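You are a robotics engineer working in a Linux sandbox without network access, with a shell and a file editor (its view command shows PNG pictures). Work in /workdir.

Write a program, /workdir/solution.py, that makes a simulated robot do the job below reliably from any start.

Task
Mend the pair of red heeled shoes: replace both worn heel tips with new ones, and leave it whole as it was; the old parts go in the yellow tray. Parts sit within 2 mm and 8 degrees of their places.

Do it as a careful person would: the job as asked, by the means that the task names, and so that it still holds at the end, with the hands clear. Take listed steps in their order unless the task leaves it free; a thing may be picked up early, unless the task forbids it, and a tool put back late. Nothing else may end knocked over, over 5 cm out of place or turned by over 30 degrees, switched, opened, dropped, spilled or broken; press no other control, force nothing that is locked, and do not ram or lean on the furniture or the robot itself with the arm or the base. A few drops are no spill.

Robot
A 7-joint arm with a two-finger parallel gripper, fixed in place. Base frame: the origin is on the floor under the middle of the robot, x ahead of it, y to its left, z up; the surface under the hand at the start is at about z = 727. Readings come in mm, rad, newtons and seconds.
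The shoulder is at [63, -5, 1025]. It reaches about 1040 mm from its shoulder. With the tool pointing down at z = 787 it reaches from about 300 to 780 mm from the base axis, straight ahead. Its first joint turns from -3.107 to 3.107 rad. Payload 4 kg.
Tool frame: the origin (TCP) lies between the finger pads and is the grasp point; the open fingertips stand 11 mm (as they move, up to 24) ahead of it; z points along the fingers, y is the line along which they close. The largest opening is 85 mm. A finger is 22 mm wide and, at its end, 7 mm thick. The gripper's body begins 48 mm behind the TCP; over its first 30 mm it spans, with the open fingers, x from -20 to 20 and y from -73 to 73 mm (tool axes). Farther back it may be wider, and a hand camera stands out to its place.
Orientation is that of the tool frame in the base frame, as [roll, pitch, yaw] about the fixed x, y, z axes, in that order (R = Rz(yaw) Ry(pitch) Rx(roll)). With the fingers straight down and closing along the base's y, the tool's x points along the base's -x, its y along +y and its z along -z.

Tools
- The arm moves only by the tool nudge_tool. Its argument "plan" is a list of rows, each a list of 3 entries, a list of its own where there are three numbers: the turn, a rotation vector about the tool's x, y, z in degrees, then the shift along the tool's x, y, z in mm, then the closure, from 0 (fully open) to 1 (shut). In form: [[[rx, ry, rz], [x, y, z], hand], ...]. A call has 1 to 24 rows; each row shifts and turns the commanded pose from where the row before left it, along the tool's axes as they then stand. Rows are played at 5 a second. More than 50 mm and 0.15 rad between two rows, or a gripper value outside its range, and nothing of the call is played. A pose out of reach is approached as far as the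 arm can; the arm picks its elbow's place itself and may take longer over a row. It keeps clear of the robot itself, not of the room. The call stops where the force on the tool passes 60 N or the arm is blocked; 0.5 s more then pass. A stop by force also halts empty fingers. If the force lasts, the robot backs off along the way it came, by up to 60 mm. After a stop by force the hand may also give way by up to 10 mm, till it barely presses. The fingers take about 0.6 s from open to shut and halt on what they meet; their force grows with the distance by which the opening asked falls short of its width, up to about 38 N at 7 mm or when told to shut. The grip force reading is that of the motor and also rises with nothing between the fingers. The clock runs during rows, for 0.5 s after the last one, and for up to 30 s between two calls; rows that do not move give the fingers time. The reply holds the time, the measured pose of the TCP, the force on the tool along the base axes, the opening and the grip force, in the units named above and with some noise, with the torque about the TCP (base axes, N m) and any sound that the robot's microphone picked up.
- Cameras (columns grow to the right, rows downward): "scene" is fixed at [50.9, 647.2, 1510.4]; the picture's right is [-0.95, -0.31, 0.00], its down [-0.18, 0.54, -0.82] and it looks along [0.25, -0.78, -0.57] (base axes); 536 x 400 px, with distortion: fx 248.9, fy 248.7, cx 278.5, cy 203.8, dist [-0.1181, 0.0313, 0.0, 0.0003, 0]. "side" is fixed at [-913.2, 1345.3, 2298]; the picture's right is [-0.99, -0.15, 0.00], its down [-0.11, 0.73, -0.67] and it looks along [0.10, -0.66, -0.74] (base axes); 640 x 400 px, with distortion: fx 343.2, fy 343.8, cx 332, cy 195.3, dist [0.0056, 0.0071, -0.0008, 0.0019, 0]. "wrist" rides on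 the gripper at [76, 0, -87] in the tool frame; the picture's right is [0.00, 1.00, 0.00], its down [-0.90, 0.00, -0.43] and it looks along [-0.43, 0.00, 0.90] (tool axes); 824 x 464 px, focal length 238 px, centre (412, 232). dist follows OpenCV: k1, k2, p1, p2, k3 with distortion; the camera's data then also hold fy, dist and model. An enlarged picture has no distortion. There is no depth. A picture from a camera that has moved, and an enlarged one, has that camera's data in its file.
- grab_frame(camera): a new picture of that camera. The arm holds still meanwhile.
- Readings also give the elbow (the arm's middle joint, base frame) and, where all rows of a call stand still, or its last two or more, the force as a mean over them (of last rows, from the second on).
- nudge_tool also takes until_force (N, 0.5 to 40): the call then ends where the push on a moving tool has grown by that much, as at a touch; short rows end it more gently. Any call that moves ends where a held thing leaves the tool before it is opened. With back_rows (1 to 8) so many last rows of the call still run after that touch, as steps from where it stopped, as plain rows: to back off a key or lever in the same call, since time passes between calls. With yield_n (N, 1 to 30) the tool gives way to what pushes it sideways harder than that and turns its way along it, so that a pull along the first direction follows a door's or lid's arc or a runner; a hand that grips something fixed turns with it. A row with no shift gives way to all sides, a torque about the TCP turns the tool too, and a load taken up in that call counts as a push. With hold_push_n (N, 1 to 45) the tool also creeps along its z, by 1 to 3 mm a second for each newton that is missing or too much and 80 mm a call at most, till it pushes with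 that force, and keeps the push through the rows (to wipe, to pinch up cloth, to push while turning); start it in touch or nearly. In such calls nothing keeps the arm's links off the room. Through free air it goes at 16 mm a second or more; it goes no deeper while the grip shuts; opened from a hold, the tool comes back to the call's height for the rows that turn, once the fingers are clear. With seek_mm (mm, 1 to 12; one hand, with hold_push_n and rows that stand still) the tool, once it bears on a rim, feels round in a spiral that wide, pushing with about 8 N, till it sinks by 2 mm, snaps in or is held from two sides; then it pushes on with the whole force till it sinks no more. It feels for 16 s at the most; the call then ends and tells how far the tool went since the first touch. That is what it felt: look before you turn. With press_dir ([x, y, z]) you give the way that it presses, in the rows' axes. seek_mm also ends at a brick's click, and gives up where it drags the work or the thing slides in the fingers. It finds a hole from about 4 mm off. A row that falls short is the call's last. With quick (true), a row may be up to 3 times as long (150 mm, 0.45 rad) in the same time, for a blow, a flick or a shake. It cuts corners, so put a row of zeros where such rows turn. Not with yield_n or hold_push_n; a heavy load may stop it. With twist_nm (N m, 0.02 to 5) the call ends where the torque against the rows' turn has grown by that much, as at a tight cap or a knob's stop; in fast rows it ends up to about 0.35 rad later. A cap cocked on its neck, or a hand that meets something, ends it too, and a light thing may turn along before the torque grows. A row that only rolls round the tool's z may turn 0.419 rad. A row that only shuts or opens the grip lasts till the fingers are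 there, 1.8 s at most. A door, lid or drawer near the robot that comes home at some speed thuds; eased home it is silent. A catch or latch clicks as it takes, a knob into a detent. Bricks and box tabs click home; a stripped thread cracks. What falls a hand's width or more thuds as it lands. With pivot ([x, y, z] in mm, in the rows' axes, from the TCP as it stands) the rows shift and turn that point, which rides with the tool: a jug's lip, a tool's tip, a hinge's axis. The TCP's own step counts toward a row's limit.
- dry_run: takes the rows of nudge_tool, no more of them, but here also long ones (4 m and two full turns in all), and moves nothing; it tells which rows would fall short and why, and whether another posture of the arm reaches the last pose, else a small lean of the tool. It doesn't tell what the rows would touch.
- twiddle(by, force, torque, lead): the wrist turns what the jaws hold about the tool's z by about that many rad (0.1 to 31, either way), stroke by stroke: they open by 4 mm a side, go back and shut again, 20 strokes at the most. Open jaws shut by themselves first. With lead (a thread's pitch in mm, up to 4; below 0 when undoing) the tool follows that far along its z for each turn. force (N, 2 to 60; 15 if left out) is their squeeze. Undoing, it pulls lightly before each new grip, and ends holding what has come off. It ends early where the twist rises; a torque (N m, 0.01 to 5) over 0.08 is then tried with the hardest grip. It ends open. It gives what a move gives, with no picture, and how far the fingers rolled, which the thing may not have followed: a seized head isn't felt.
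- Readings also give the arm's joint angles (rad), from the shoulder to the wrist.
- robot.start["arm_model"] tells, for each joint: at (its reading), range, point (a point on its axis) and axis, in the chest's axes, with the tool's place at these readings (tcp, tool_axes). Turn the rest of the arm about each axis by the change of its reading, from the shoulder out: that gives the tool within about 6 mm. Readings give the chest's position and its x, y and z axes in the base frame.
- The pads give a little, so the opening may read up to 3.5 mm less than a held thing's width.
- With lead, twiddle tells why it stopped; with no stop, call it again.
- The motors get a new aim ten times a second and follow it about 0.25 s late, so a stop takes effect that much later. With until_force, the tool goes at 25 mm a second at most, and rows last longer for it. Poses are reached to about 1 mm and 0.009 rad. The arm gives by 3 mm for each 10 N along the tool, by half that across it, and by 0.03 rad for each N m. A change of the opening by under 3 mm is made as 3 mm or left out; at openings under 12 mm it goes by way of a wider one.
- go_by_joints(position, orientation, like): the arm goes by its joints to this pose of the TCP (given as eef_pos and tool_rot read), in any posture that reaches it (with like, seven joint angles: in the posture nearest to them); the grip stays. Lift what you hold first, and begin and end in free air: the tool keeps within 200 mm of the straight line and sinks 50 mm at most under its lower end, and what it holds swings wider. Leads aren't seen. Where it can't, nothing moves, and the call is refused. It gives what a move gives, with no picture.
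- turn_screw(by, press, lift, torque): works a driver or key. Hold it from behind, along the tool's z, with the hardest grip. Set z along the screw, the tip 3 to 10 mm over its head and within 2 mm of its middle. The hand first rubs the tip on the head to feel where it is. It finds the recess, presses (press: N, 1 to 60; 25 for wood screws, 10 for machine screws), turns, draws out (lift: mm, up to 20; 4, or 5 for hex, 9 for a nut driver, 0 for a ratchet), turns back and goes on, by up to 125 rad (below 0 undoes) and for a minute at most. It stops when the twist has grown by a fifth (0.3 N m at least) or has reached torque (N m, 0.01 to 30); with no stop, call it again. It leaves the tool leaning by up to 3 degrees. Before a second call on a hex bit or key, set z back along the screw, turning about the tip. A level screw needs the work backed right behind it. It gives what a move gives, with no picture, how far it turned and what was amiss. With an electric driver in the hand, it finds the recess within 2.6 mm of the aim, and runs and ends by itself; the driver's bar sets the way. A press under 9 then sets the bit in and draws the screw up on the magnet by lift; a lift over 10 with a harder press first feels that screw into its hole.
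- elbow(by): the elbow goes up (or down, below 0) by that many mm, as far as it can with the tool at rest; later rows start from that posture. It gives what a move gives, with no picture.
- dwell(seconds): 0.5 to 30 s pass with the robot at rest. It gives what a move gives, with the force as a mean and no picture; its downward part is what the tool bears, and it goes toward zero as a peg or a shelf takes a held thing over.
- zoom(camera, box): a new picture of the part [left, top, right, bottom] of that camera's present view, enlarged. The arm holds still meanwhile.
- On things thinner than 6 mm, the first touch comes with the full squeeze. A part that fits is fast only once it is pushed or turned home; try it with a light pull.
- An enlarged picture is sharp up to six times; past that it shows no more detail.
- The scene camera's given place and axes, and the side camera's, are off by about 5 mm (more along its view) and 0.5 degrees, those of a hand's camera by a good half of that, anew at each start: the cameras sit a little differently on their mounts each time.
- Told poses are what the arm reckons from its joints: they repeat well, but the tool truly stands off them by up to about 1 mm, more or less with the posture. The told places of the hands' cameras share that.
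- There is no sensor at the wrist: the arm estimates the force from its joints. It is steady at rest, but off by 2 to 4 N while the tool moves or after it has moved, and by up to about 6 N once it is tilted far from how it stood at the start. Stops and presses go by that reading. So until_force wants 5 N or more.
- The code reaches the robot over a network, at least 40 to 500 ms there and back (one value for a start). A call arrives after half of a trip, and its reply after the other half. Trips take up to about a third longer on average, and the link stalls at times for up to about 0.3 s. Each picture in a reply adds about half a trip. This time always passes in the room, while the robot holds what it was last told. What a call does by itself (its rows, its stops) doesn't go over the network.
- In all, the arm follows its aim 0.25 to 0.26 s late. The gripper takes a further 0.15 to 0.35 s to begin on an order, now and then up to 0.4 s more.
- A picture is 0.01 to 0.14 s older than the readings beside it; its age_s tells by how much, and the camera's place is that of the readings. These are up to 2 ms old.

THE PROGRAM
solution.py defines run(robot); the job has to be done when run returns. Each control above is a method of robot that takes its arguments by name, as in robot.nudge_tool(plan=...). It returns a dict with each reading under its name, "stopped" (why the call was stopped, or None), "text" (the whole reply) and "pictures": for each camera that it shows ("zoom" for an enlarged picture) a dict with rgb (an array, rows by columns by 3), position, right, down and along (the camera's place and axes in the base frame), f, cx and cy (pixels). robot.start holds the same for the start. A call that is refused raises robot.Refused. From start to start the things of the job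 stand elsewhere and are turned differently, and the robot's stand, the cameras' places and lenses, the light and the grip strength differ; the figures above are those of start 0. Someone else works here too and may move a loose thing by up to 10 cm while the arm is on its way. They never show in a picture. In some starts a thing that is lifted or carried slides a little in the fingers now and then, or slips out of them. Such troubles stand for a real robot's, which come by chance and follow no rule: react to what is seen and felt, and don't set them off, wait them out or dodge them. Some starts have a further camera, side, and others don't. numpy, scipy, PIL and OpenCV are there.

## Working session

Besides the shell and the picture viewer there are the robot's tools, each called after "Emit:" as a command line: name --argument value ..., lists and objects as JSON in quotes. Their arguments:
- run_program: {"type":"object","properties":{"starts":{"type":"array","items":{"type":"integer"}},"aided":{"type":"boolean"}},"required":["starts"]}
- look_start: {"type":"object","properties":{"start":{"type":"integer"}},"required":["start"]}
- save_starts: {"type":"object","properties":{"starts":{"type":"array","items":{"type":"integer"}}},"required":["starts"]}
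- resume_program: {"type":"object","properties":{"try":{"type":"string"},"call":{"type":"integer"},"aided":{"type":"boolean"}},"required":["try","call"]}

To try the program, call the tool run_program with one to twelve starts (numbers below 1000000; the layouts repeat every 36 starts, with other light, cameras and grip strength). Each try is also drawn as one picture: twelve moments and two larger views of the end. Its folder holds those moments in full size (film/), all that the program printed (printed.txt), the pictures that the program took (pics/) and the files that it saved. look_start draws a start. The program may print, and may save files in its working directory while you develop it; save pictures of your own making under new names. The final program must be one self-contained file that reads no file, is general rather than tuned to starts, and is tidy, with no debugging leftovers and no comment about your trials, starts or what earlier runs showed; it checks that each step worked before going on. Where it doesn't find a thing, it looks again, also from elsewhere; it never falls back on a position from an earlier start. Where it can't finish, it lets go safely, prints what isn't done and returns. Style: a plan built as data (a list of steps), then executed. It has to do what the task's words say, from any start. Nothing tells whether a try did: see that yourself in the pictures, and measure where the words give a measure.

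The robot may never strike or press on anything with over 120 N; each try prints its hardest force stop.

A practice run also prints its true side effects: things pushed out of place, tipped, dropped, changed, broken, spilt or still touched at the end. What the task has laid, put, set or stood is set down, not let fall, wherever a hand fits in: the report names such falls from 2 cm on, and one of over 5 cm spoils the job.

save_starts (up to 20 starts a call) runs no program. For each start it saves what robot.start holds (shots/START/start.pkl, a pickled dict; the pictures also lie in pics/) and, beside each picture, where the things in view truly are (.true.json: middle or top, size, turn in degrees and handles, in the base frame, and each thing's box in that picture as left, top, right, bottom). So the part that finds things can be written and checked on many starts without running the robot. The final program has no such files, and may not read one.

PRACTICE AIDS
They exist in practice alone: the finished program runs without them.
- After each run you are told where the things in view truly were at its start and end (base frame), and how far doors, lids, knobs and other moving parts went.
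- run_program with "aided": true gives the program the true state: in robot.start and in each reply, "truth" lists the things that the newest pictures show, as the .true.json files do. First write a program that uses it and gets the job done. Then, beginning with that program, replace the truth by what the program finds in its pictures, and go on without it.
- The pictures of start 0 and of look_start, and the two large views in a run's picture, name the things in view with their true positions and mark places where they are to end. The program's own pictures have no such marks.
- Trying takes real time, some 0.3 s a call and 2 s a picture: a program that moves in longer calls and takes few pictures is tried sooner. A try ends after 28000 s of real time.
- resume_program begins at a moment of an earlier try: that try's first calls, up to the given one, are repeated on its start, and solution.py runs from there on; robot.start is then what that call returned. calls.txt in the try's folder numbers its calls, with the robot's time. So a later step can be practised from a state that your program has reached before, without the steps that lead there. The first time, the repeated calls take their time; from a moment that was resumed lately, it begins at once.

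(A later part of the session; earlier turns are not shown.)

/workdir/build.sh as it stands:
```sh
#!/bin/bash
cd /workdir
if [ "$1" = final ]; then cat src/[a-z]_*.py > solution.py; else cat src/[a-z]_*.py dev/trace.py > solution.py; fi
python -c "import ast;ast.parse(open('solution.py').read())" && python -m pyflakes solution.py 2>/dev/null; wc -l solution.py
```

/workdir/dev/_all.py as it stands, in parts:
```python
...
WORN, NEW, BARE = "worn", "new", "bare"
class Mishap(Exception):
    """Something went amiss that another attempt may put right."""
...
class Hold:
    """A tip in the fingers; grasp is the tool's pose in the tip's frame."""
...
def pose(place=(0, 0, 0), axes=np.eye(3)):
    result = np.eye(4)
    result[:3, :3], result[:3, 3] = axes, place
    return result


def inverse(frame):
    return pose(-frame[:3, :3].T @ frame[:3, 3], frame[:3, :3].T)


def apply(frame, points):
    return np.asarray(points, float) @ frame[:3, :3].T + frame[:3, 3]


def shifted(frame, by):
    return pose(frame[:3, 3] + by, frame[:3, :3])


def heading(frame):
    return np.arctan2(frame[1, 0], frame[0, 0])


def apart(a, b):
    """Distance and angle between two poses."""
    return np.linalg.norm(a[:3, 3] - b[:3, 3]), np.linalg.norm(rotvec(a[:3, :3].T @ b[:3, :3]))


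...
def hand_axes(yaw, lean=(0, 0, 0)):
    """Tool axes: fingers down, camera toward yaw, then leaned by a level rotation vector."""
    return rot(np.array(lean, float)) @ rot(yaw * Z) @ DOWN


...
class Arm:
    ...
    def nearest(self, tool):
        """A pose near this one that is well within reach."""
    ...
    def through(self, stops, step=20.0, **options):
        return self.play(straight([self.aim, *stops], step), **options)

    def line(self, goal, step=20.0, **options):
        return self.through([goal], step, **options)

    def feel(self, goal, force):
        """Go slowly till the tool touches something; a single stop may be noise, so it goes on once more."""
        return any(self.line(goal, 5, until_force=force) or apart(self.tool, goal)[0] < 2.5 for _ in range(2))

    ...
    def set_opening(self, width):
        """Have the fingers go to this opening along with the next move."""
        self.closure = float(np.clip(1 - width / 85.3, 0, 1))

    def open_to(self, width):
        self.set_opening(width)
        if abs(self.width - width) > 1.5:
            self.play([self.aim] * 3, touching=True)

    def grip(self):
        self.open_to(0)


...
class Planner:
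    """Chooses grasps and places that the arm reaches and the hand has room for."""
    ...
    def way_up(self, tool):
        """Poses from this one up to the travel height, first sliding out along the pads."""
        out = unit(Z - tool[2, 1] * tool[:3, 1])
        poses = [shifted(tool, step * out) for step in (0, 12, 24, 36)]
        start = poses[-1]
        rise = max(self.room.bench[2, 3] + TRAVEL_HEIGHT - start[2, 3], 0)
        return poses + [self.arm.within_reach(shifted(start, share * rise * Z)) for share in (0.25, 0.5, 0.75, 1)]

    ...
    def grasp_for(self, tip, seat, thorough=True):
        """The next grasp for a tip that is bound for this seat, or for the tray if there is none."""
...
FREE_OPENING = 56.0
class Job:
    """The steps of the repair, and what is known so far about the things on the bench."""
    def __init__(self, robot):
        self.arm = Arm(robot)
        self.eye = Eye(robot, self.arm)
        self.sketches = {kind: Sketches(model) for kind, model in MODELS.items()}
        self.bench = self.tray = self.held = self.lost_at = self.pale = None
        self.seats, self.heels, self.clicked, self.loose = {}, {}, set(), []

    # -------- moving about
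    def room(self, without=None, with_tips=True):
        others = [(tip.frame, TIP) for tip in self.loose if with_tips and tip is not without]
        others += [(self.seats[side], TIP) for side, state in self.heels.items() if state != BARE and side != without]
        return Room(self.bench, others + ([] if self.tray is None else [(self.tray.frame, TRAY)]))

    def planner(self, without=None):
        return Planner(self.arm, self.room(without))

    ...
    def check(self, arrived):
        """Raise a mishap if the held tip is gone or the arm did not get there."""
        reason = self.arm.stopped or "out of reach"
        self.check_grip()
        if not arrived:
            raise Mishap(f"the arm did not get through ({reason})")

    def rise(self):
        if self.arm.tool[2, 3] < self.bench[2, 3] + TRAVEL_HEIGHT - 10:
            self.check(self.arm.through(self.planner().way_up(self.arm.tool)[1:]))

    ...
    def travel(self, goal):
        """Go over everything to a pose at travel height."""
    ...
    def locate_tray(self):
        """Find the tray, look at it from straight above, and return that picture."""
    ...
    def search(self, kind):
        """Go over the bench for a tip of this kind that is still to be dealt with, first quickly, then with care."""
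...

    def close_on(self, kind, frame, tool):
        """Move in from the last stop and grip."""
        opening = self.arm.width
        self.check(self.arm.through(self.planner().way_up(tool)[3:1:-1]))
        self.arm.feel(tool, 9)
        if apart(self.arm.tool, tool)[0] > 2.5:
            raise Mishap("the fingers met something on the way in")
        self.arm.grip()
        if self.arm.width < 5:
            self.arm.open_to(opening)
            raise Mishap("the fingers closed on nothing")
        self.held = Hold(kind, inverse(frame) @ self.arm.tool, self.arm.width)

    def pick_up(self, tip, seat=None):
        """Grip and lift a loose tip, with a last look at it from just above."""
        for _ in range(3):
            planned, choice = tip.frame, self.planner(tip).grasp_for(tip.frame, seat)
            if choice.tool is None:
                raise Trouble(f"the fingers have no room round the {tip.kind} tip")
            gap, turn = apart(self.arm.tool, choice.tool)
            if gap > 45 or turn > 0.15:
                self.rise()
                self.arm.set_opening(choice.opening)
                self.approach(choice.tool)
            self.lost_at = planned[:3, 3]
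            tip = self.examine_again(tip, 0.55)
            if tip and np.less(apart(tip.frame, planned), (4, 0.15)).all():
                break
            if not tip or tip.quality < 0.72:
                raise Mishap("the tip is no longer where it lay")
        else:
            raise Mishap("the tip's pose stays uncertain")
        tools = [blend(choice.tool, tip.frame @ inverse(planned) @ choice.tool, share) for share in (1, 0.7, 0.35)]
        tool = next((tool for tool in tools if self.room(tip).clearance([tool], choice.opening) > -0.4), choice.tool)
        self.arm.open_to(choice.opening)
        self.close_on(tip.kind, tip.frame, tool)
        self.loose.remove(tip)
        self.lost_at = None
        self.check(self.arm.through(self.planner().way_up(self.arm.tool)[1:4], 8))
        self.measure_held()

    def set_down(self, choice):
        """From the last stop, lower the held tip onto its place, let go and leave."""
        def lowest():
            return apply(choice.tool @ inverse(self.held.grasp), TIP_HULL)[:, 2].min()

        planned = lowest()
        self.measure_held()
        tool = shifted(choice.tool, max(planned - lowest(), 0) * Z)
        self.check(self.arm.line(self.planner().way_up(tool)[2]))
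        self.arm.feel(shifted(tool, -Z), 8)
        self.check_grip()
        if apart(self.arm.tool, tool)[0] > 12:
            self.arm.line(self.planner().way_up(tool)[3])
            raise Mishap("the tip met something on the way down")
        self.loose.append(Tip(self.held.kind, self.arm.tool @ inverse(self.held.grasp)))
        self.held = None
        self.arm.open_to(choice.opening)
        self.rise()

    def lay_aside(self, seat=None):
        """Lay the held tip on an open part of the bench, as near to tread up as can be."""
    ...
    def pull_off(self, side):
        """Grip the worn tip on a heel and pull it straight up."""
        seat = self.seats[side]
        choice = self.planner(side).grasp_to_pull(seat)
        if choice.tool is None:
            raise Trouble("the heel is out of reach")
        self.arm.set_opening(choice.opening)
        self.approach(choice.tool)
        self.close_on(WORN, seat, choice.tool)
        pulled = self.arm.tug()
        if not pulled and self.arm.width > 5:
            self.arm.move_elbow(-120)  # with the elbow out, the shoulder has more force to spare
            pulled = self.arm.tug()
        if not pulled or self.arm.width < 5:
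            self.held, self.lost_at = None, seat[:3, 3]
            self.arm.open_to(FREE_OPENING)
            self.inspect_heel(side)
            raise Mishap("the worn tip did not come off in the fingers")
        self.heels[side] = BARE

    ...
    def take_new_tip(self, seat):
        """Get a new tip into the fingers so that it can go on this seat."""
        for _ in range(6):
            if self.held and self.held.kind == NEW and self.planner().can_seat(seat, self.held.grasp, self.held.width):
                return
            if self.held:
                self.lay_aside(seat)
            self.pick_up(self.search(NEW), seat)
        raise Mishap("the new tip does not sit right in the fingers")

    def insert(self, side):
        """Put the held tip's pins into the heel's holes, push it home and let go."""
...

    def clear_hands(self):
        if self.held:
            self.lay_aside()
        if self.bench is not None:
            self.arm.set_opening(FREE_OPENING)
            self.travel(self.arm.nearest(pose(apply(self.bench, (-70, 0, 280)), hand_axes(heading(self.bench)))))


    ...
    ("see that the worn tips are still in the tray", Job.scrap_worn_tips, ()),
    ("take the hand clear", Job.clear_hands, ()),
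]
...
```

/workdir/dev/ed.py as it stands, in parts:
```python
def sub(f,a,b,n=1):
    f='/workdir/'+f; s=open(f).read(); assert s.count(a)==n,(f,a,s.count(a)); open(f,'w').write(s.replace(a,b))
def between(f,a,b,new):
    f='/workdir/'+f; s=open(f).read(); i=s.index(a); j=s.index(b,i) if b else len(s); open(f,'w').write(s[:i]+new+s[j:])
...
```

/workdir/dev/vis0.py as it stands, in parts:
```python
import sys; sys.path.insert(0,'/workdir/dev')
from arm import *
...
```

```bash
cd /workdir && cat src/c_find.py; cat dev/trace.py dev/exp3.py dev/ed.py; cat lg sm
```

```text
# ---------------------------------------------------------------- finding things

def blob_score(image, spacing, inner, outer, spare):
    """By how much a disc outshines its surround, leaving out the spare worst of 12 directions."""
    core = cv2.GaussianBlur(image, (0, 0), 0.5 * inner / spacing)
    soft = cv2.GaussianBlur(image, (0, 0), 3 / spacing)
    ring = [ndimage.shift(soft, np.round(outer / spacing * np.array([np.cos(a), np.sin(a)])), order=0, mode="nearest")
            for a in np.arange(12) * np.pi / 6]
    return core - np.sort(ring, 0)[11 - spare]


def bench_guesses(view, count):
    """Bench frames that fit two pale spots with dark between them and tan soles ahead, best first."""
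    grid = plane_grid(pose((0, 0, BENCH_HEIGHT + TREAD_HEIGHT)), np.arange(0, 860, 2.0), np.arange(-800, 800, 2.0))
    pixels = view.project(grid)
    tone = view.read(view.tone, pixels)
    score = blob_score(1.5 * tone[..., 2] - 0.5 * tone[..., 0], 2.0, 13, 25, 1) * view.inside(pixels, 3)
    spots = [(score[i, j], grid[i, j]) for i, j in peaks(score, 13, 60) if score[i, j] > 0.1]
    ranked = []
    for (a, right), (b, left) in itertools.permutations(spots, 2):
        misfit = abs(np.linalg.norm(left - right) - HEEL_GAP)
        if misfit < 14:
            across = unit(left - right)
            treads = pose((left + right) / 2, np.array([np.cross(across, Z), across, Z]).T)
            probes = plane_grid(shifted(treads, -8 * Z), (0, 90, 105, 120), (-HEEL_GAP / 2, 0, HEEL_GAP / 2))
            colour = view.read(view.tone, view.project(probes))
            soles, tips = colour[1:, ::2].mean(0), colour[0, ::2].mean(0)
            tan = np.minimum(soles[:, 0] - soles[:, 2] - tips[0] + tips[2], soles[:, 0] - colour[0, 1, 0]).min()
            ranked.append((min(a, b, 0.7) + min(tan, 0.6) - misfit / 50, shifted(treads, -TREAD_HEIGHT * Z)))
    return [frame for _, frame in sorted(ranked, key=lambda entry: -entry[0])[:count]]


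def seat_of(bench, side):
    """The pose of a tip that sits on the left (1) or right (-1) heel."""
    return bench @ pose((0, side * HEEL_GAP / 2, TREAD_HEIGHT))


def bench_under(seats):
    left, right = seats[LEFT][:3, 3], seats[RIGHT][:3, 3]
    across = left - right
    return pose((left + right) / 2 - TREAD_HEIGHT * Z, rot(np.arctan2(-across[0], across[1]) * Z))


def find_upright(view, model, guess, play, turn, lift=UPRIGHT[2]):
    """Fit a level thing that lies within play mm sideways, lift mm in height and turn rad of the guess."""
    shifts = lattice((X, Y), (play, play), 1.0)
    _, best = max((scan(view, model, guess @ pose(axes=rot(angle * Z)), shifts, 0.8)
                   for angle in np.arange(-turn, turn + 0.01, 0.08)), key=lambda result: result[0])
    return fit([view], model, best, (*UPRIGHT[:2], lift, *UPRIGHT[3:]), (2.5, 2, 1.5, 1, 0.7, 0.5))


def bench_grid(view, room):
    """Points 2 mm apart just over the bench, their log colours, and which of them are in plain sight."""
    grid = plane_grid(shifted(room.bench, 14 * Z), np.arange(-150, 240, 2.0), np.arange(-480, 760, 2.0))
    pixels, local = view.project(grid), apply(inverse(room.bench), grid)
    shown = view.inside(pixels, 3) & (pixels[..., 1] < view.centre[1] + 0.06 * view.f)  # the fingers begin there
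    shown &= ((local[..., :2] > BENCH_TOP[0:4:2]) & (local[..., :2] < BENCH_TOP[1:4:2])).all(-1)
    shown[shown] = in_sight(view.eye, grid[shown], room.bench, TALL)
    return grid, view.read(view.tone, pixels), shown


def yellowness(tone):
    return tone[..., 1] - tone[..., 2]


def tray_pattern(points):
    """For points in the tray's frame: 1 in a band inside its outline, -1 in a band outside it, else 0."""
    depth = (TRAY_HALF - np.abs(points[..., :2])).min(-1) + 2
    return (np.clip(depth / 2, -1, 1) * (depth < 16) * (depth > -14)).astype(np.float32)


def find_tray(view, room):
    """The yellow tray, or None."""
    grid, tone, shown = bench_grid(view, room)
    if not shown.any():
        return None
    yellow = yellowness(tone)
    image = (np.clip(yellow - np.median(yellow[shown]), 0, 0.3) - 0.05) * shown
    span = np.arange(-100, 101, 2.0)

    def best_place(yaw):
        kernel = tray_pattern(plane_grid(pose(axes=rot(-yaw * Z)), span, span))
        score = cv2.filter2D(image, -1, kernel, borderType=cv2.BORDER_CONSTANT)
        place = grid[np.unravel_index(np.argmax(score), score.shape)] - 14 * Z
        return score.max(), pose(place, room.bench[:3, :3] @ rot(yaw * Z)), np.count_nonzero(kernel)

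    _, frame, whole = max(map(best_place, np.radians(np.arange(-90, 90, 3))), key=lambda result: result[0])
    pattern = tray_pattern(apply(inverse(frame), grid)) * shown
    inside, outside = yellow[pattern > 0], yellow[pattern < 0]
    if min(len(inside), len(outside)) < 0.18 * whole or np.median(inside) - np.median(outside) < 0.12:
        return None
    level = (np.median(inside) + np.median(outside)) / 2
    if min(np.mean(inside > level), np.mean(outside < level)) < 0.75:
        return None
    return Tray(frame, np.count_nonzero(pattern) / whole, level)


def tray_misfit(view, tray):
    """The share of the picture round the tray that is yellow where it should not be, or the other way round."""
    span = np.arange(-110, 111, 4.0)
    grid = plane_grid(tray.frame, span, span)
    pixels = view.project(grid)
    shown = view.inside(pixels, 3) & (pixels[..., 1] < view.centre[1] - 0.1 * view.f)
    yellow = yellowness(view.read(view.tone, pixels)) > tray.level
    return np.count_nonzero(shown & (yellow == in_sight(view.eye, grid, tray.frame, TRAY))) / (shown.sum() + 1)


def is_over(tray, point):
    return tray is not None and (np.abs(apply(inverse(tray.frame), point)[:2]) < TRAY_HALF).all()


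def tip_spots(view, room, kind):
    """Points where a loose tip of this kind may lie, with a score each, best first."""
    grid, tone, shown = bench_grid(view, room)
    image = 0.5 * tone[..., 2] - tone[..., 0] if kind == NEW else tone[..., 2]
    if kind == NEW and shown.any():
        below = view.eye + (grid - view.eye) * (view.eye[2] - room.bench[2, 3]) / (view.eye[2] - grid[0, 0, 2])
        plain = ndimage.binary_erosion(shown & in_sight(view.eye, below, room.bench, DARK))
        image = np.maximum(image - np.median(image[shown]), 0) * plain
    score = blob_score(image, 2.0, 13, 28, 3) * ndimage.binary_erosion(shown)
    return [(score[i, j], grid[i, j]) for i, j in peaks(score, 15, 30) if score[i, j] > 0.05]


def evidence(view, model, frame):
    """How many of the model's edge samples the picture bears out, less a toll on all of them."""
    rows = model(apply(inverse(frame), view.eye))
    return (agreement(view, model, frame) - 0.5) * np.count_nonzero(rows[:, 7] != CREASE)


def face_tone(view, frame):
    """The log brightness of the plate."""
    span = np.linspace(-11, 11, 12)
    pixels = view.project(plane_grid(frame @ pose(Sketches.MIDDLE), span, span))
    return float(np.median(view.read(view.tone, pixels)[..., 2]))


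def find_tip(view, room, sketches, near, expected=()):
    """The likeliest pose of a tip that lies about this point, perhaps in one of the expected poses."""
    def merit(frame):
        hull = apply(frame, TIP_HULL)
        afloat, sunk = room.distance(hull, 20), room.bench[2, 3] - hull[:, 2].min()
        return evidence(view, sketches.model, frame) - 2 * max(afloat - 3, sunk - 3, 0)

    best = max((fit([view], sketches.model, guess, (5, 5, 4, 0.2, 0.2, 0.2), (2.5, 2, 1.5, 1, 1, 0.7, 0.5, 0.5))
                for guess in itertools.chain(expected, sketches.guesses(view, near))), key=merit)
    upward = best[:3, np.argmax(np.abs(best[2, :3]))]
    flat = pose(best[:3, 3], rot(np.cross(upward, Z) * np.sign(upward[2])) @ best[:3, :3])
    flat = fit([view], sketches.model, flat, UPRIGHT, (1.5, 1, 0.7, 0.5))
    return flat if merit(flat) > merit(best) - 2.5 else best


def find_held(view, plain_model, tool, guess):
    """The pose of a tip that is squashed between the pads and may have slid or swung, and how well it fits."""
    axes = tool[:3, :3]
    line = axes[:, 1] @ guess[:3, :3]

    def model(eye):
        rows = plain_model(eye)
        rows[:, :3] -= SQUASH * np.outer((rows[:, :3] - Sketches.MIDDLE) @ line, line)
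        return rows

    guess = shifted(guess, -((apply(guess, Sketches.MIDDLE) - tool[:3, 3]) @ axes[:, 1]) * axes[:, 1])
    shifts = lattice(axes.T[::2], (9, 9), 1.0)
    starts = sorted((scan(view, model, nudged(guess, np.append(np.zeros(3), swing * axes[:, 1])), shifts)
                     for swing in np.arange(-0.6, 0.61, 0.1)), key=lambda result: -result[0])
    restraint = np.kron(np.eye(2), axes.T) / np.array([3, 1, 3, 0.05, 0.1, 0.05])[:, None]
    fits = [fit([view], model, start, restraint, (2, 1.5, 1, 0.7, 0.5, 0.5))
            for start in [guess] + [start for _, start in starts[:5]]]
    frame = max(fits, key=lambda frame: agreement(view, model, frame, range(4)) - 0.005 * apart(frame, guess)[0])
    return frame, agreement(view, model, frame)




# ======================= dev tracing (not part of the final program)
import time as _time
np.set_printoptions(precision=1, suppress=True, linewidth=200)
_log = open('log.txt', 'w'); _print = print
def print(*a, **k):
    _print(*a, **k)
    if 'file' not in k: _print('##', *a, file=_log)
_depth = [0]; _job = [None]; _clock = [0.0]; _calls = [0]; _kept = {}
def _f(v):
    if isinstance(v, np.ndarray) and v.shape == (4, 4):
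        b = _job[0].bench
        T = v if b is None else inverse(b) @ v
        return f'<{T[:3,3]} {Rotation.from_matrix(T[:3,:3]).as_euler("xyz", degrees=True).round()}>'
    if isinstance(v, np.ndarray) and v.shape == (3,):
        b = _job[0].bench
        return str(v if b is None else apply(inverse(b), v))
    if isinstance(v, Tip): return f'Tip({v.kind},{_f(v.frame)})'
    if isinstance(v, (tuple, list)): return '(' + ', '.join(_f(x) for x in v) + ')'
    if isinstance(v, (float, np.floating)): return f'{v:.2f}'
    if isinstance(v, View): return 'view'
    if isinstance(v, Choice): return _f(v.tool)
    if callable(v): return 'fn'
    return str(v)
def _say(*a): print(f'{_calls[0]:3d} {_clock[0]:6.1f}', '  ' * _depth[0] + ' '.join(str(x) for x in a), file=_log, flush=True)
def _trace(cls, name, enter=True):
    f = getattr(cls, name)
    def g(self, *a, **k):
        if cls is Job: _job[0] = self
        if enter: _say(name, *[_f(x) for x in a])
        _depth[0] += 1
        try: r = f(self, *a, **k)
        finally: _depth[0] -= 1
        if not enter: _say(name, *[_f(x) for x in a], '->', _f(r))
        elif r is not None: _say(name, '->', _f(r))
        if name in ('measure_held', 'close_on') and self.held:
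            T = inverse(self.held.grasp); _say('  held', T[:3, 3].round(2), np.degrees(rotvec(DOWN @ T[:3, :3])), 'w', self.arm.width)
        if name == 'find_shoes':
            _say('bench', self.bench[:3, 3], round(np.degrees(heading(self.bench)), 1), _f(list(self.seats.values())), self.heels, 'pale', self.pale, 'mount', self.eye.mount[:3, 3])
        if name == 'locate_tray': _say('  tray', _f(self.tray.frame), self.tray.share, self.tray.level)
        return r
    setattr(cls, name, g)
for _n in ('find_shoes', 'remove_worn_tip', 'fit_new_tip', 'clear_hands', 'pull_off', 'put_in_tray', 'search', 'pick_up', 'lay_aside',
           'insert', 'press_home', 'push_down', 'close_on', 'set_down', 'look_closely', 'check_all', 'drag', 'stretch'):
    if hasattr(Job, _n): _trace(Job, _n)
for _n in ('examine', 'read_heel', 'measure_held', 'locate_tray', 'count_in_tray', 'measure_shoes'):
    if hasattr(Job, _n): _trace(Job, _n, False)
def _ptrace(name):
    f = getattr(Planner, name)
    def g(self, *a, **k):
        t0 = _time.process_time(); r = f(self, *a, **k)
        if name == 'grasp_for' and len(a) > 2: return r
        g = ''
        if r.tool is not None and name.startswith('grasp'):
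            G = inverse(a[0]) @ r.tool; g = f'{G[:3,3]} lean {np.degrees(lean_of(G)):.0f} yaw {np.degrees(yaw_and_lean(G)[0]):.0f}'
        _say(name, _f(r.cost), _f(r.opening), _f(r.tool), g, f'{_time.process_time()-t0:.1f}s'); return r
    setattr(Planner, name, g)
for _n in ('grasp_for', 'grasp_to_pull', 'place_on_bench', 'place_in_tray'): _ptrace(_n)
_note = Arm.note; _hot = [0]
def _note2(self, reply):
    _note(self, reply); self.text = reply['text']; _clock[0] = reply['time']
    if reply is not self.robot.start: _calls[0] += 1
    heard = [l for l in reply['text'].splitlines() if l.startswith('heard')]
    _peak[0] = max(_peak[0], -self.force[2])
    if _job[0] and (self.stopped or heard or 'out of reach' in self.text or np.abs(self.force).max() > 7):
        _say('  !', self.stopped and self.stopped[:90], heard, 'F', self.force, 'w', self.width, _f(self.tool), 'aim z', _f(self.aim[2, 3] - self.tool[2, 3]), 'SHORT ' + str(self.joints) if 'out of reach' in self.text else '')
Arm.note = _note2
for _n in ('whole', 'close_up'):
    def _mk(f):
        def g(self, *a):
            v = f(self, *a); _calls[0] += 1; v.call = _calls[0]
            _kept[_calls[0]] = (v.frame, v.f, v.centre, cv2.imencode('.png', v.rgb)[1], self.arm.tool, self.arm.width, a); return v
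        return g
    setattr(Eye, _n, _mk(getattr(Eye, _n)))
_ft = find_tip
def find_tip(view, room, sketches, near, e=()):
    r = _ft(view, room, sketches, near, e); _say('  find_tip', _f(r), 'agree', _f(agreement(view, sketches.model, r)), 'tone', _f(face_tone(view, r))); return r
_fh = find_held
def find_held(view, model, tool, guess):
    r = _fh(view, model, tool, guess); _say('  find_held moved', _f(apart(r[0], guess)), 'agree', _f(r[1])); return r
_tm = tray_misfit
def tray_misfit(*a):
    r = _tm(*a); _say('tray_misfit', _f(r)); return r
_trace(Job, 'approach')
_seek = Arm.seek
def _seek2(self, *a):
    _seek(self, *a); _say('SEEK', [l for l in self.text.splitlines() if l.startswith(('the tool went', 'stopped', 'heard', 'mean'))], _f(self.tool), 'F', self.force)
Arm.seek = _seek2
_me = Arm.move_elbow
def _me2(self, by):
    _me(self, by); _say('ELBOW', by, self.joints)
Arm.move_elbow = _me2
_tug = Arm.tug; _peak = [0]
def _tug2(self):
    _peak[0] = 0; _hot[0] = 1; q = np.array(self.joints); d = np.linalg.norm((self.tool[:3, 3] - self.shoulder)[:2])
    r = _tug(self); _hot[0] = 0; _say('TUG', r, 'peak', _peak[0], 'dist', round(d), str(q.round(2).tolist())); return r
Arm.tug = _tug2
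_run = run
def run(robot):
    import pickle
    try: _run(robot)
    finally:
        j = _job[0]; pickle.dump(dict(views=_kept, bench=j.bench, seats=j.seats, tray=j.tray and j.tray.frame), open('data.pkl', 'wb'))
PLAN = [(n, getattr(Job, s.__name__), a) for n, s, a in PLAN]

_rng = np.random.default_rng()
def _drop(job):
    job.take_new_tip(job.seats[LEFT])
    while True:
        p = np.array([_rng.uniform(-60, 150), _rng.uniform(-330, 290), 0])
        axes = job.arm.tool[:3, :3]
        t = pose(apply(job.bench, p + (0, 0, _rng.uniform(70, 110))), rot(np.append(_rng.uniform(-.5, .5, 2), 0)) @ hand_axes(heading(job.bench) + _rng.uniform(-1.5, 1.5)))
        P = job.planner()
        if P.strain(t) < 3 and job.room().clearance(P.way_up(t), 60) > 2: break
    job.approach(t); job.arm.line(t); _say('DROP', _f(t))
    job.held, job.lost_at = None, job.arm.tool[:3, 3]; job.arm.open_to(56)
def _last(job): job.take_new_tip(job.seats[LEFT])
PLAN = [PLAN[0], ('tray', Job.locate_tray, ())] + [(f'drop {k}', _drop, ()) for k in range(4)] + [('last', _last, ()), PLAN[-1]]
def sub(f,a,b,n=1):
    f='/workdir/'+f; s=open(f).read(); assert s.count(a)==n,(f,a,s.count(a)); open(f,'w').write(s.replace(a,b))
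def between(f,a,b,new):
    f='/workdir/'+f; s=open(f).read(); i=s.index(a); j=s.index(b,i) if b else len(s); open(f,'w').write(s[:i]+new+s[j:])
A,B,C,D,E,F,G=['src/'+n+'.py' for n in 'a_head b_vision c_find d_space e_robot f_plan g_job'.split()]
#!/bin/bash
# condensed log: lg run [from-pattern]
cut -c1-${W:-170} /workdir/runs/$1/log.txt | sed -n "/${2:-find_shoes}/,\$p" | grep -v "look_closely\|search ->\|examine.*-> Tip\|measure_held -> True\|! None \[\]\|pick_up\|set_down\|locate_tray\|! stopped in row 3: it sank\|close_on" | sed 's/  */ /g'
#!/usr/bin/env python
import sys,glob,re,os
for r in sorted(glob.glob(f'/workdir/runs/{sys.argv[1]}_*'),key=lambda r:int(r.split('start')[-1])):
    s=open(r+'/log.txt').read()
    F=[[float(x) for x in m.split()] for m in re.findall(r' F \[([^\]]*)\]',s)]
    ends=re.findall(r'read_heel -?1 -> \(new, <\[([^\]]*)\]',s)
    mv=[m for m in re.findall(r'find_held moved \(([\d.]+), ([\d.]+)\) agree ([\d.]+)',s) if float(m[0])>4 or float(m[1])>.25 or float(m[2])<.65]
    print(r.split('start')[-1],'snap',len(re.findall(r"! .*heard: snap",s)),'thud',s.count('thud'),'press',s.count(' press_home'),'lay',s.count(' lay_aside'),'stretch',s.count(' stretch'),'elbow',s.count('ELBOW'),'short',s.count('SHORT'),
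      'maxF',max(max(map(abs,f)) for f in F) if F else 0,'z',[e.split()[2] for e in ends],'misfit',max(re.findall(r'tray_misfit ([\d.]+)',s) or [0]),'held',mv)
```

```bash
cd /workdir/dev && cat > /tmp/e1.py <<'EOF'
import sys; sys.path.insert(0,'/workdir/dev')
from ed import *
sub(G,"""        self.seats, self.heels, self.clicked, self.loose = {}, {}, set(), []
""","""        self.seats, self.heels, self.clicked = {}, {}, set()
        self.loose = []
        self.failed = []  # tool poses at which gripping or setting down went amiss
""")
sub(G,"return Planner(self.arm, self.room(without))","return Planner(self.arm, self.room(without), self.failed)")
between(G,"    def close_on(","    def pick_up(",'''    def close_on(self, kind, frame, tool, width):
        """Move in from the last stop and grip a tip where it has this width."""
        opening = self.arm.width
        self.failed.append(tool)
        self.check(self.arm.through(self.planner().way_up(tool)[3:1:-1]))
        self.arm.feel(tool, 9)
        if apart(self.arm.tool, tool)[0] > 2.5:
            raise Mishap("the fingers met something on the way in")
        self.arm.grip()
        if not 5 < self.arm.width < width + 3:
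            self.arm.open_to(opening)
            raise Mishap("the fingers did not close on the tip")
        self.failed.pop()
        self.held = Hold(kind, inverse(frame) @ self.arm.tool, self.arm.width)

''')
sub(G,"self.close_on(tip.kind, tip.frame, tool)","self.close_on(tip.kind, tip.frame, tool, choice.width)")
sub(G,"self.close_on(WORN, seat, choice.tool)","self.close_on(WORN, seat, choice.tool, choice.width)")
sub(G,"""            self.arm.line(self.planner().way_up(tool)[3])
            raise Mishap("the tip met something on the way down")
""","""            self.failed.append(tool)
            self.arm.line(self.planner().way_up(tool)[3])
            raise Mishap("the tip met something on the way down")
""")
sub(G,"""            self.pick_up(self.search(NEW), seat)
""","""            found = self.search(NEW)
            tips = [tip for tip in self.loose if tip is found or tip.kind == NEW and tip.quality > 0.8]
            costs = [self.planner(tip).grasp_for(tip.frame, seat, False).cost - 3 * (tip is found) for tip in tips]
            self.pick_up(tips[np.argmin(costs)], seat)
""")
between(G,"    def clear_hands(","PLAN = [",'''    def empty_hand(self):
        """Lay down what a step that failed has left in the fingers, at worst on whatever is below them."""
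        if self.held:
            try:
                self.lay_aside()
            except (Mishap, Trouble):
                self.arm.feel(shifted(self.arm.tool, (self.bench[2, 3] - self.arm.tool[2, 3]) * Z), 8)
                self.held = None
                self.arm.open_to(self.arm.width + 12)

    def clear_hand(self):
        self.rise()
        self.arm.set_opening(FREE_OPENING)
        self.travel(self.arm.nearest(pose(apply(self.bench, (-70, 0, 280)), hand_axes(heading(self.bench)))))


''')
sub(G,'''    ("take the hand clear", Job.clear_hands, ()),''','''    ("let go of anything that is still held", Job.empty_hand, ()),
    ("take the hand clear", Job.clear_hand, ()),''')
sub('dev/trace.py',"'clear_hands'","'clear_hand', 'empty_hand'")
sub('dev/exp3.py',"('tray', Job.locate_tray, ())","('tray', lambda job: job.locate_tray() and None, ())")
EOF
python /tmp/e1.py && cd .. && ./build.sh
```

```text
1780 solution.py
```

Emit:
run_program --starts '[12]'

```text
start 12: the program ran to its end; ended at 183 s after 115 calls; force stops 0; side effects: none; picture: runs/025_start12/film.png
truly, at the start (base frame, mm): black heel tip middle [549.0, 24.0, 748.0], turned -140.0 degrees; black heel tip middle [531.0, 111.0, 749.0], turned 100.0 degrees; worn heel tip middle [609.0, -19.0, 879.0], turned 0.0 degrees; worn heel tip middle [609.0, 85.0, 879.0], turned 0.0 degrees; scrap top [633.0, -167.0, 743.0], turned -90.0 degrees
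truly, at the end (base frame, mm): black heel tip middle [610.0, -19.0, 879.0], turned 0.0 degrees; black heel tip middle [609.0, 85.0, 879.0], turned 0.0 degrees; worn heel tip middle [661.0, -167.0, 753.0], turned 0.0 degrees; worn heel tip middle [602.0, -167.0, 753.0], turned 0.0 degrees; scrap top [633.0, -167.0, 743.0], turned -90.0 degrees; yellow tray middle [633.0, -167.0, 753.0], turned -90.0 degrees; blue centre cleat middle [551.0, 349.0, 758.0], turned -90.0 degrees; short orange stud middle [551.0, 395.0, 759.0], turned -90.0 degrees
Both heels have new tips, and the worn ones are in the yellow tray.
```

```bash
cd /workdir && ./sm 025; ./lg 025_start12 fit_new_tip | head -70; cat dev/exp3.py >> solution.py
```

```text
12 snap 2 thud 0 press 0 lay 0 stretch 0 elbow 0 short 0 maxF 19.6 z ['149.6', '149.5'] misfit 0.01 held []
 59 76.9 fit_new_tip 1
 59 76.9 search new
 62 81.9 find_tip <[-77.2 78.5 17.2] [-0. 0. 99.]> agree 0.95 tone 4.15
 64 84.7 find_tip <[-76.6 79.7 20.2] [ 0. 0. 99.]> agree 0.95 tone 4.21
 66 84.7 find_tip <[-63.6 -3.6 16.6] [ 35. 1. -140.]> agree 0.92 tone 3.97
 66 84.7 grasp_for 2.71 46.00 <[-80.6 79. 35.7] [-180. 10. -171.]> [ 0. 4.1 15.5] lean 10 yaw 90 0.0s
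 66 84.7 approach <[-80.6 79. 35.7] [-180. 10. -171.]>
 70 96.9 find_tip <[-77. 78.4 19.2] [ 0. 0. 100.]> agree 0.92 tone 4.32
 73 101.9 held [-1.9 0.2 16.1] [ 7.6 -7.9 -89.6] w 32.4
 75 103.8 find_held moved (1.78, 0.03) agree 0.83
 75 103.8 held [-1.4 -0. 14.4] [ 9.2 -8.5 -89.3] w 32.4
 75 103.8 insert 1
 78 110.8 read_heel 1 -> (bare, <[ -0.7 51.8 149.4] [-0. -0. -0.]>)
 79 110.8 find_held moved (0.90, 0.02) agree 0.84
 79 110.8 held [-1.8 -0. 15.2] [ 8.2 -8. -89.5] w 32.4
 81 121.9 SEEK ['mean force: [-0.51, 0.05, 9.79]', 'the tool went since the first touch: [0.2, 0.1, -8.6]', 'heard: snap', 'stopped in row 3: it sank and bears again
 85 129.0 read_heel 1 -> (new, <[ 0.3 51.9 149.6] [ 0. -0. -0.]>)
 85 129.0 fit_new_tip -1
 85 129.0 search new
 88 130.6 find_tip <[-63.8 -3.4 17.2] [ 35. 1. -140.]> agree 0.93 tone 3.89
 89 130.6 find_tip <[-64. -3.5 16.8] [ 35. 1. -140.]> agree 0.93 tone 3.88
 90 130.6 grasp_for 11.67 38.00 <[-73.9 8.2 24.6] [178. 55. 129.]> [ 0. -8. 15.2] lean 20 yaw -90 0.4s
 90 130.6 approach <[-73.9 8.2 24.6] [178. 55. 129.]>
 94 143.6 find_tip <[-64.7 -4.6 16.9] [ 34. -0. -141.]> agree 0.85 tone 4.34
 97 148.5 held [-2. 0.2 17.1] [-15.6 -15.7 89. ] w 32.4
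 99 150.3 find_held moved (0.96, 0.01) agree 0.87
 99 150.3 held [-1.7 -0.2 16.4] [-15.1 -15.1 88.7] w 32.4
 99 150.3 insert -1
103 162.6 read_heel -1 -> (bare, <[ -0.1 -53. 148.7] [-0. -0. -0.]>)
104 162.6 find_held moved (0.25, 0.01) agree 0.84
104 162.6 held [-1.7 -0.3 16.6] [-15. -15.6 88.8] w 32.4
106 170.0 SEEK ['mean force: [-0.33, -0.93, 14.0]', 'the tool went since the first touch: [0.2, -0.4, -8.6]', 'heard: snap', 'stopped in row 3: it sank and bears aga
110 177.3 read_heel -1 -> (new, <[ 0.2 -52.4 149.5] [0. 0. 0.]>)
112 179.2 tray <[ 22. -200. 0.] [0. 0. 0.]> 1.0 0.39424002
113 179.2 find_tip <[ 50.8 -199.9 21.7] [-0. 0. 0.]> agree 0.95 tone 5.09
114 179.2 find_tip <[ -9.7 -199. 19.4] [ 0. 0. -0.]> agree 0.95 tone 5.06
114 179.2 count_in_tray 2 -> 2
114 179.2 empty_hand
114 179.2 clear_hand
## Both heels have new tips, and the worn ones are in the yellow tray.
```

Emit:
run_program --starts '[7,16,2,30]'

```text
start 7: the program ran to its end; ended at 466 s after 260 calls; force stops 0; side effects: ht tip1 on the floor; picture: runs/026_start7/film.png
truly, at the start (base frame, mm): black heel tip middle [558.0, 312.0, 750.0], turned -23.0 degrees; black heel tip middle [635.0, 374.0, 750.0], turned -176.0 degrees; worn heel tip middle [573.0, 30.0, 879.0], turned 5.0 degrees; worn heel tip middle [564.0, 133.0, 879.0], turned 5.0 degrees; scrap top [608.0, -116.0, 743.0], turned -85.0 degrees; blue centre cleat middle [485.0, 392.0, 758.0], turned -85.0 degrees; yellow tray middle [608.0, -116.0, 753.0], turned -85.0 degrees; short orange stud middle [481.0, 438.0, 759.0], turned -85.0 degrees
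truly, at the end (base frame, mm): black heel tip middle [786.0, 277.0, 726.0], turned 93.0 degrees; black heel tip middle [-817.0, -124.0, 26.0], turned 25.0 degrees; worn heel tip middle [573.0, 30.0, 879.0], turned 5.0 degrees; worn heel tip middle [564.0, 133.0, 879.0], turned 5.0 degrees; scrap top [608.0, -116.0, 743.0], turned -85.0 degrees; yellow tray middle [608.0, -116.0, 753.0], turned -85.0 degrees; blue centre cleat middle [485.0, 392.0, 758.0], turned -85.0 degrees; short orange stud middle [481.0, 438.0, 759.0], turned -85.0 degrees
Not done: drop 2 (no loose new tip is in sight).
Not done: drop 3 (no loose new tip is in sight).
Not done: last (no loose new tip is in sight).

start 16: the program ran to its end; ended at 675 s after 357 calls; force stops 0; side effects: ht tip0 on the floor; picture: runs/026_start16/film.png
truly, at the start (base frame, mm): black heel tip middle [695.0, 135.0, 744.0], turned 53.0 degrees; black heel tip middle [596.0, 228.0, 744.0], turned -168.0 degrees; worn heel tip middle [539.0, -69.0, 873.0], turned -6.0 degrees; worn heel tip middle [550.0, 35.0, 873.0], turned -6.0 degrees; scrap top [545.0, -218.0, 737.0], turned -96.0 degrees; yellow tray middle [545.0, -218.0, 747.0], turned -96.0 degrees
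truly, at the end (base frame, mm): black heel tip middle [195.0, 454.0, 17.0], turned 53.0 degrees; black heel tip middle [626.0, 102.0, 750.0], turned 81.0 degrees; worn heel tip middle [539.0, -69.0, 873.0], turned -6.0 degrees; worn heel tip middle [550.0, 35.0, 873.0], turned -6.0 degrees; scrap top [545.0, -218.0, 737.0], turned -96.0 degrees; yellow tray middle [545.0, -218.0, 747.0], turned -96.0 degrees; blue centre cleat middle [524.0, 304.0, 752.0], turned -96.0 degrees; short orange stud middle [528.0, 350.0, 753.0], turned -96.0 degrees
Trying again: the tip is no longer where it lay.
Trying again: a new tip slipped out of the fingers.
Both heels have new tips, and the worn ones are in the yellow tray.

start 2: the program ran to its end; ended at 361 s after 178 calls; force stops 0; side effects: none; picture: runs/026_start2/film.png
truly, at the start (base frame, mm): black heel tip middle [480.0, 88.0, 737.0], turned 178.0 degrees; black heel tip middle [573.0, 280.0, 737.0], turned 69.0 degrees; worn heel tip middle [633.0, 56.0, 867.0], turned 49.0 degrees; worn heel tip middle [555.0, 125.0, 867.0], turned 49.0 degrees; scrap top [759.0, -25.0, 731.0], turned -41.0 degrees; blue centre cleat middle [320.0, 259.0, 745.0], turned -41.0 degrees; short orange stud middle [285.0, 289.0, 747.0], turned -41.0 degrees
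truly, at the end (base frame, mm): black heel tip middle [750.0, -53.0, 741.0], turned -58.0 degrees; black heel tip middle [573.0, 280.0, 737.0], turned 69.0 degrees; worn heel tip middle [633.0, 56.0, 867.0], turned 49.0 degrees; worn heel tip middle [555.0, 125.0, 867.0], turned 49.0 degrees; scrap top [759.0, -25.0, 731.0], turned -41.0 degrees; yellow tray middle [759.0, -25.0, 741.0], turned -41.0 degrees; blue centre cleat middle [320.0, 259.0, 745.0], turned -41.0 degrees; short orange stud middle [285.0, 289.0, 747.0], turned -41.0 degrees
Trying again: the tip's pose stays uncertain.
Trying again: the tip's pose stays uncertain.
Not done: drop 2 (the fingers have no room round the new tip).
Not done: drop 3 (the fingers have no room round the new tip).
Not done: last (the fingers have no room round the new tip).

start 30: the program ran to its end; ended at 496 s after 219 calls; force stops 0; side effects: none; picture: runs/026_start30/film.png
truly, at the start (base frame, mm): black heel tip middle [359.0, 503.0, 740.0], turned -45.0 degrees; black heel tip middle [523.0, 278.0, 741.0], turned 107.0 degrees; worn heel tip middle [522.0, 347.0, 871.0], turned 84.0 degrees; worn heel tip middle [418.0, 358.0, 871.0], turned 84.0 degrees; scrap top [671.0, 353.0, 735.0], turned -6.0 degrees
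truly, at the end (base frame, mm): black heel tip middle [543.0, 415.0, 753.0], turned 37.0 degrees; black heel tip middle [523.0, 278.0, 741.0], turned 107.0 degrees; worn heel tip middle [522.0, 347.0, 871.0], turned 84.0 degrees; worn heel tip middle [418.0, 358.0, 871.0], turned 84.0 degrees; scrap top [671.0, 353.0, 735.0], turned -6.0 degrees; yellow tray middle [671.0, 353.0, 745.0], turned -6.0 degrees; blue centre cleat middle [149.0, 331.0, 749.0], turned -6.0 degrees; short orange stud middle [103.0, 336.0, 751.0], turned -6.0 degrees
Both heels have new tips, and the worn ones are in the yellow tray.
```

```bash
cd /workdir && ./lg 026_start2 DROP | tail -62
```

```text
 95 175.9 approach <[-53.7 244.8 33.9] [-179. 14. 41.]>
 98 182.7 find_tip <[-53.8 244.6 16.5] [-90. -0. -49.]> agree 0.89 tone 3.60
101 187.9 held [ 4.1 -0.1 18.7] [-57.9 58.3 -75.8] w 32.5
103 189.8 find_held moved (1.47, 0.03) agree 0.87
103 189.8 held [ 4.9 0.1 17.5] [-59.9 58.7 -75.1] w 32.5
103 189.8 lay_aside <[ 0. 52. 149.8] [0. 0. 0.]>
103 189.8 place_on_bench 2.88 44.50 <[-64. 235.1 36.1] [-179. -16. 71.]> 0.4s
105 193.6 find_held moved (0.96, 0.03) agree 0.84
105 193.6 held [ 4.3 0.1 18.2] [-58.7 57.8 -75.9] w 32.5
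109 201.3 search new
112 204.5 find_tip <[-63.5 236.3 16.2] [-35. 1. -21.]> agree 0.94 tone 4.17
114 206.7 find_tip <[-63.8 236.4 16.3] [-35. 0. -21.]> agree 0.94 tone 4.18
115 206.7 grasp_for 0.93 46.00 <[-61.7 241.6 31.3] [-180. 25. 70.]> [ 0. -4.1 15.5] lean 10 yaw 90 0.0s
115 206.7 approach <[-61.7 241.6 31.3] [-180. 25. 70.]>
118 213.6 find_tip <[-63.6 236. 16.8] [-35. -0. -20.]> agree 0.92 tone 4.04
121 218.8 held [ 1.4 0. 16.5] [ -7.8 7.7 -89.8] w 32.5
123 220.6 find_held moved (0.82, 0.01) agree 0.87
123 220.6 held [ 1.6 0. 15.7] [ -8.4 7.4 -89.8] w 32.5
123 220.6 approach <[ 49.8 -219.8 95.8] [154. 4. -25.]>
127 232.7 DROP <[ 49.8 -219.8 95.8] [154. 4. -25.]>
128 234.4 search new
132 239.4 find_tip <[ -6.1 -212.3 1.6] [ 180. -0. -107.]> agree 0.91 tone 4.23
134 241.9 find_tip <[ -5.8 -212.2 1.8] [-180. -0. -107.]> agree 0.95 tone 4.21
135 241.9 grasp_for 25.15 40.97 <[ -12.6 -210.2 30.3] [180. -38. -17.]> [ 0. 7.1 -28.5] lean 142 yaw 90 0.7s
135 241.9 approach <[ -12.6 -210.2 30.3] [180. -38. -17.]>
138 248.5 find_tip <[ -6.3 -212.4 2.8] [ 172. -4. -107.]> agree 0.96 tone 4.22
138 248.5 grasp_for 22.71 40.97 <[ -8.4 -209.6 32. ] [175. -29. -15.]> [ 0. 7.1 -28.5] lean 142 yaw 90 11.1s
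139 263.1 approach <[ -8.4 -209.6 32. ] [175. -29. -15.]>
142 266.9 find_tip <[ -5.6 -212.1 2.8] [ 180. -0. -107.]> agree 0.91 tone 4.10
142 266.9 grasp_for 24.72 40.97 <[ -12.3 -210.1 31.3] [180. -37. -17.]> [ 0. 7.1 -28.5] lean 142 yaw 90 0.7s
143 272.0 approach <[ -12.3 -210.1 31.3] [180. -37. -17.]>
146 276.3 find_tip <[ -6.2 -212.2 3. ] [ 171. -4. -107.]> agree 0.96 tone 4.15
## Trying again: the tip's pose stays uncertain.
146 276.3 search new
150 283.1 find_tip <[ -5.6 -212.3 1.5] [ 180. -0. -107.]> agree 0.95 tone 4.21
151 283.1 find_tip <[ -5.7 -212.3 1.6] [-180. -0. -107.]> agree 0.95 tone 4.26
152 283.1 grasp_for 25.27 40.97 <[ -12.5 -210.3 30.1] [180. -38. -17.]> [ 0. 7.1 -28.5] lean 142 yaw 90 0.7s
152 283.1 approach <[ -12.5 -210.3 30.1] [180. -38. -17.]>
155 291.3 find_tip <[ -6.1 -212.2 3. ] [ 171. -4. -107.]> agree 0.96 tone 4.15
155 291.3 grasp_for 22.65 40.97 <[ -8.1 -209.4 32.2] [175. -29. -15.]> [ 0. 7.1 -28.5] lean 142 yaw 90 0.7s
156 295.7 approach <[ -8.1 -209.4 32.2] [175. -29. -15.]>
159 300.0 find_tip <[ -5.6 -212. 2.8] [-180. -0. -107.]> agree 0.90 tone 4.08
159 300.0 grasp_for 24.70 40.97 <[ -12.4 -210. 31.3] [180. -38. -17.]> [ 0. 7.1 -28.5] lean 142 yaw 90 0.7s
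160 304.3 approach <[ -12.4 -210. 31.3] [180. -38. -17.]>
163 307.8 find_tip <[ -6.3 -212.2 3. ] [ 171. -4. -107.]> agree 0.95 tone 4.13
## Trying again: the tip's pose stays uncertain.
163 307.8 search new
167 314.1 find_tip <[ -5.8 -212.5 1.5] [ 180. -0. -107.]> agree 0.95 tone 4.29
168 314.1 find_tip <[ -5.9 -213.2 -0. ] [-176. -7. -107.]> agree 0.95 tone 4.27
169 314.1 grasp_for inf None None 17.3s
169 314.1 search new
171 314.1 find_tip <[ -5.8 -212.4 1.7] [ 180. 0. -107.]> agree 0.95 tone 4.26
172 314.1 find_tip <[ -5.9 -213.2 -0.1] [-176. -7. -107.]> agree 0.95 tone 4.27
173 314.1 grasp_for inf None None 8.3s
173 314.1 search new
175 314.1 find_tip <[ -5.8 -212.5 1.6] [-180. -0. -107.]> agree 0.95 tone 4.29
176 314.1 find_tip <[ -5.9 -213.2 -0.1] [-176. -7. -107.]> agree 0.95 tone 4.34
177 314.1 grasp_for inf None None 8.4s
177 314.1 clear_hand
## Not done: drop 2 (the fingers have no room round the new tip).
Not done: drop 3 (the fingers have no room round the new tip).
Not done: last (the fingers have no room round the new tip).
```

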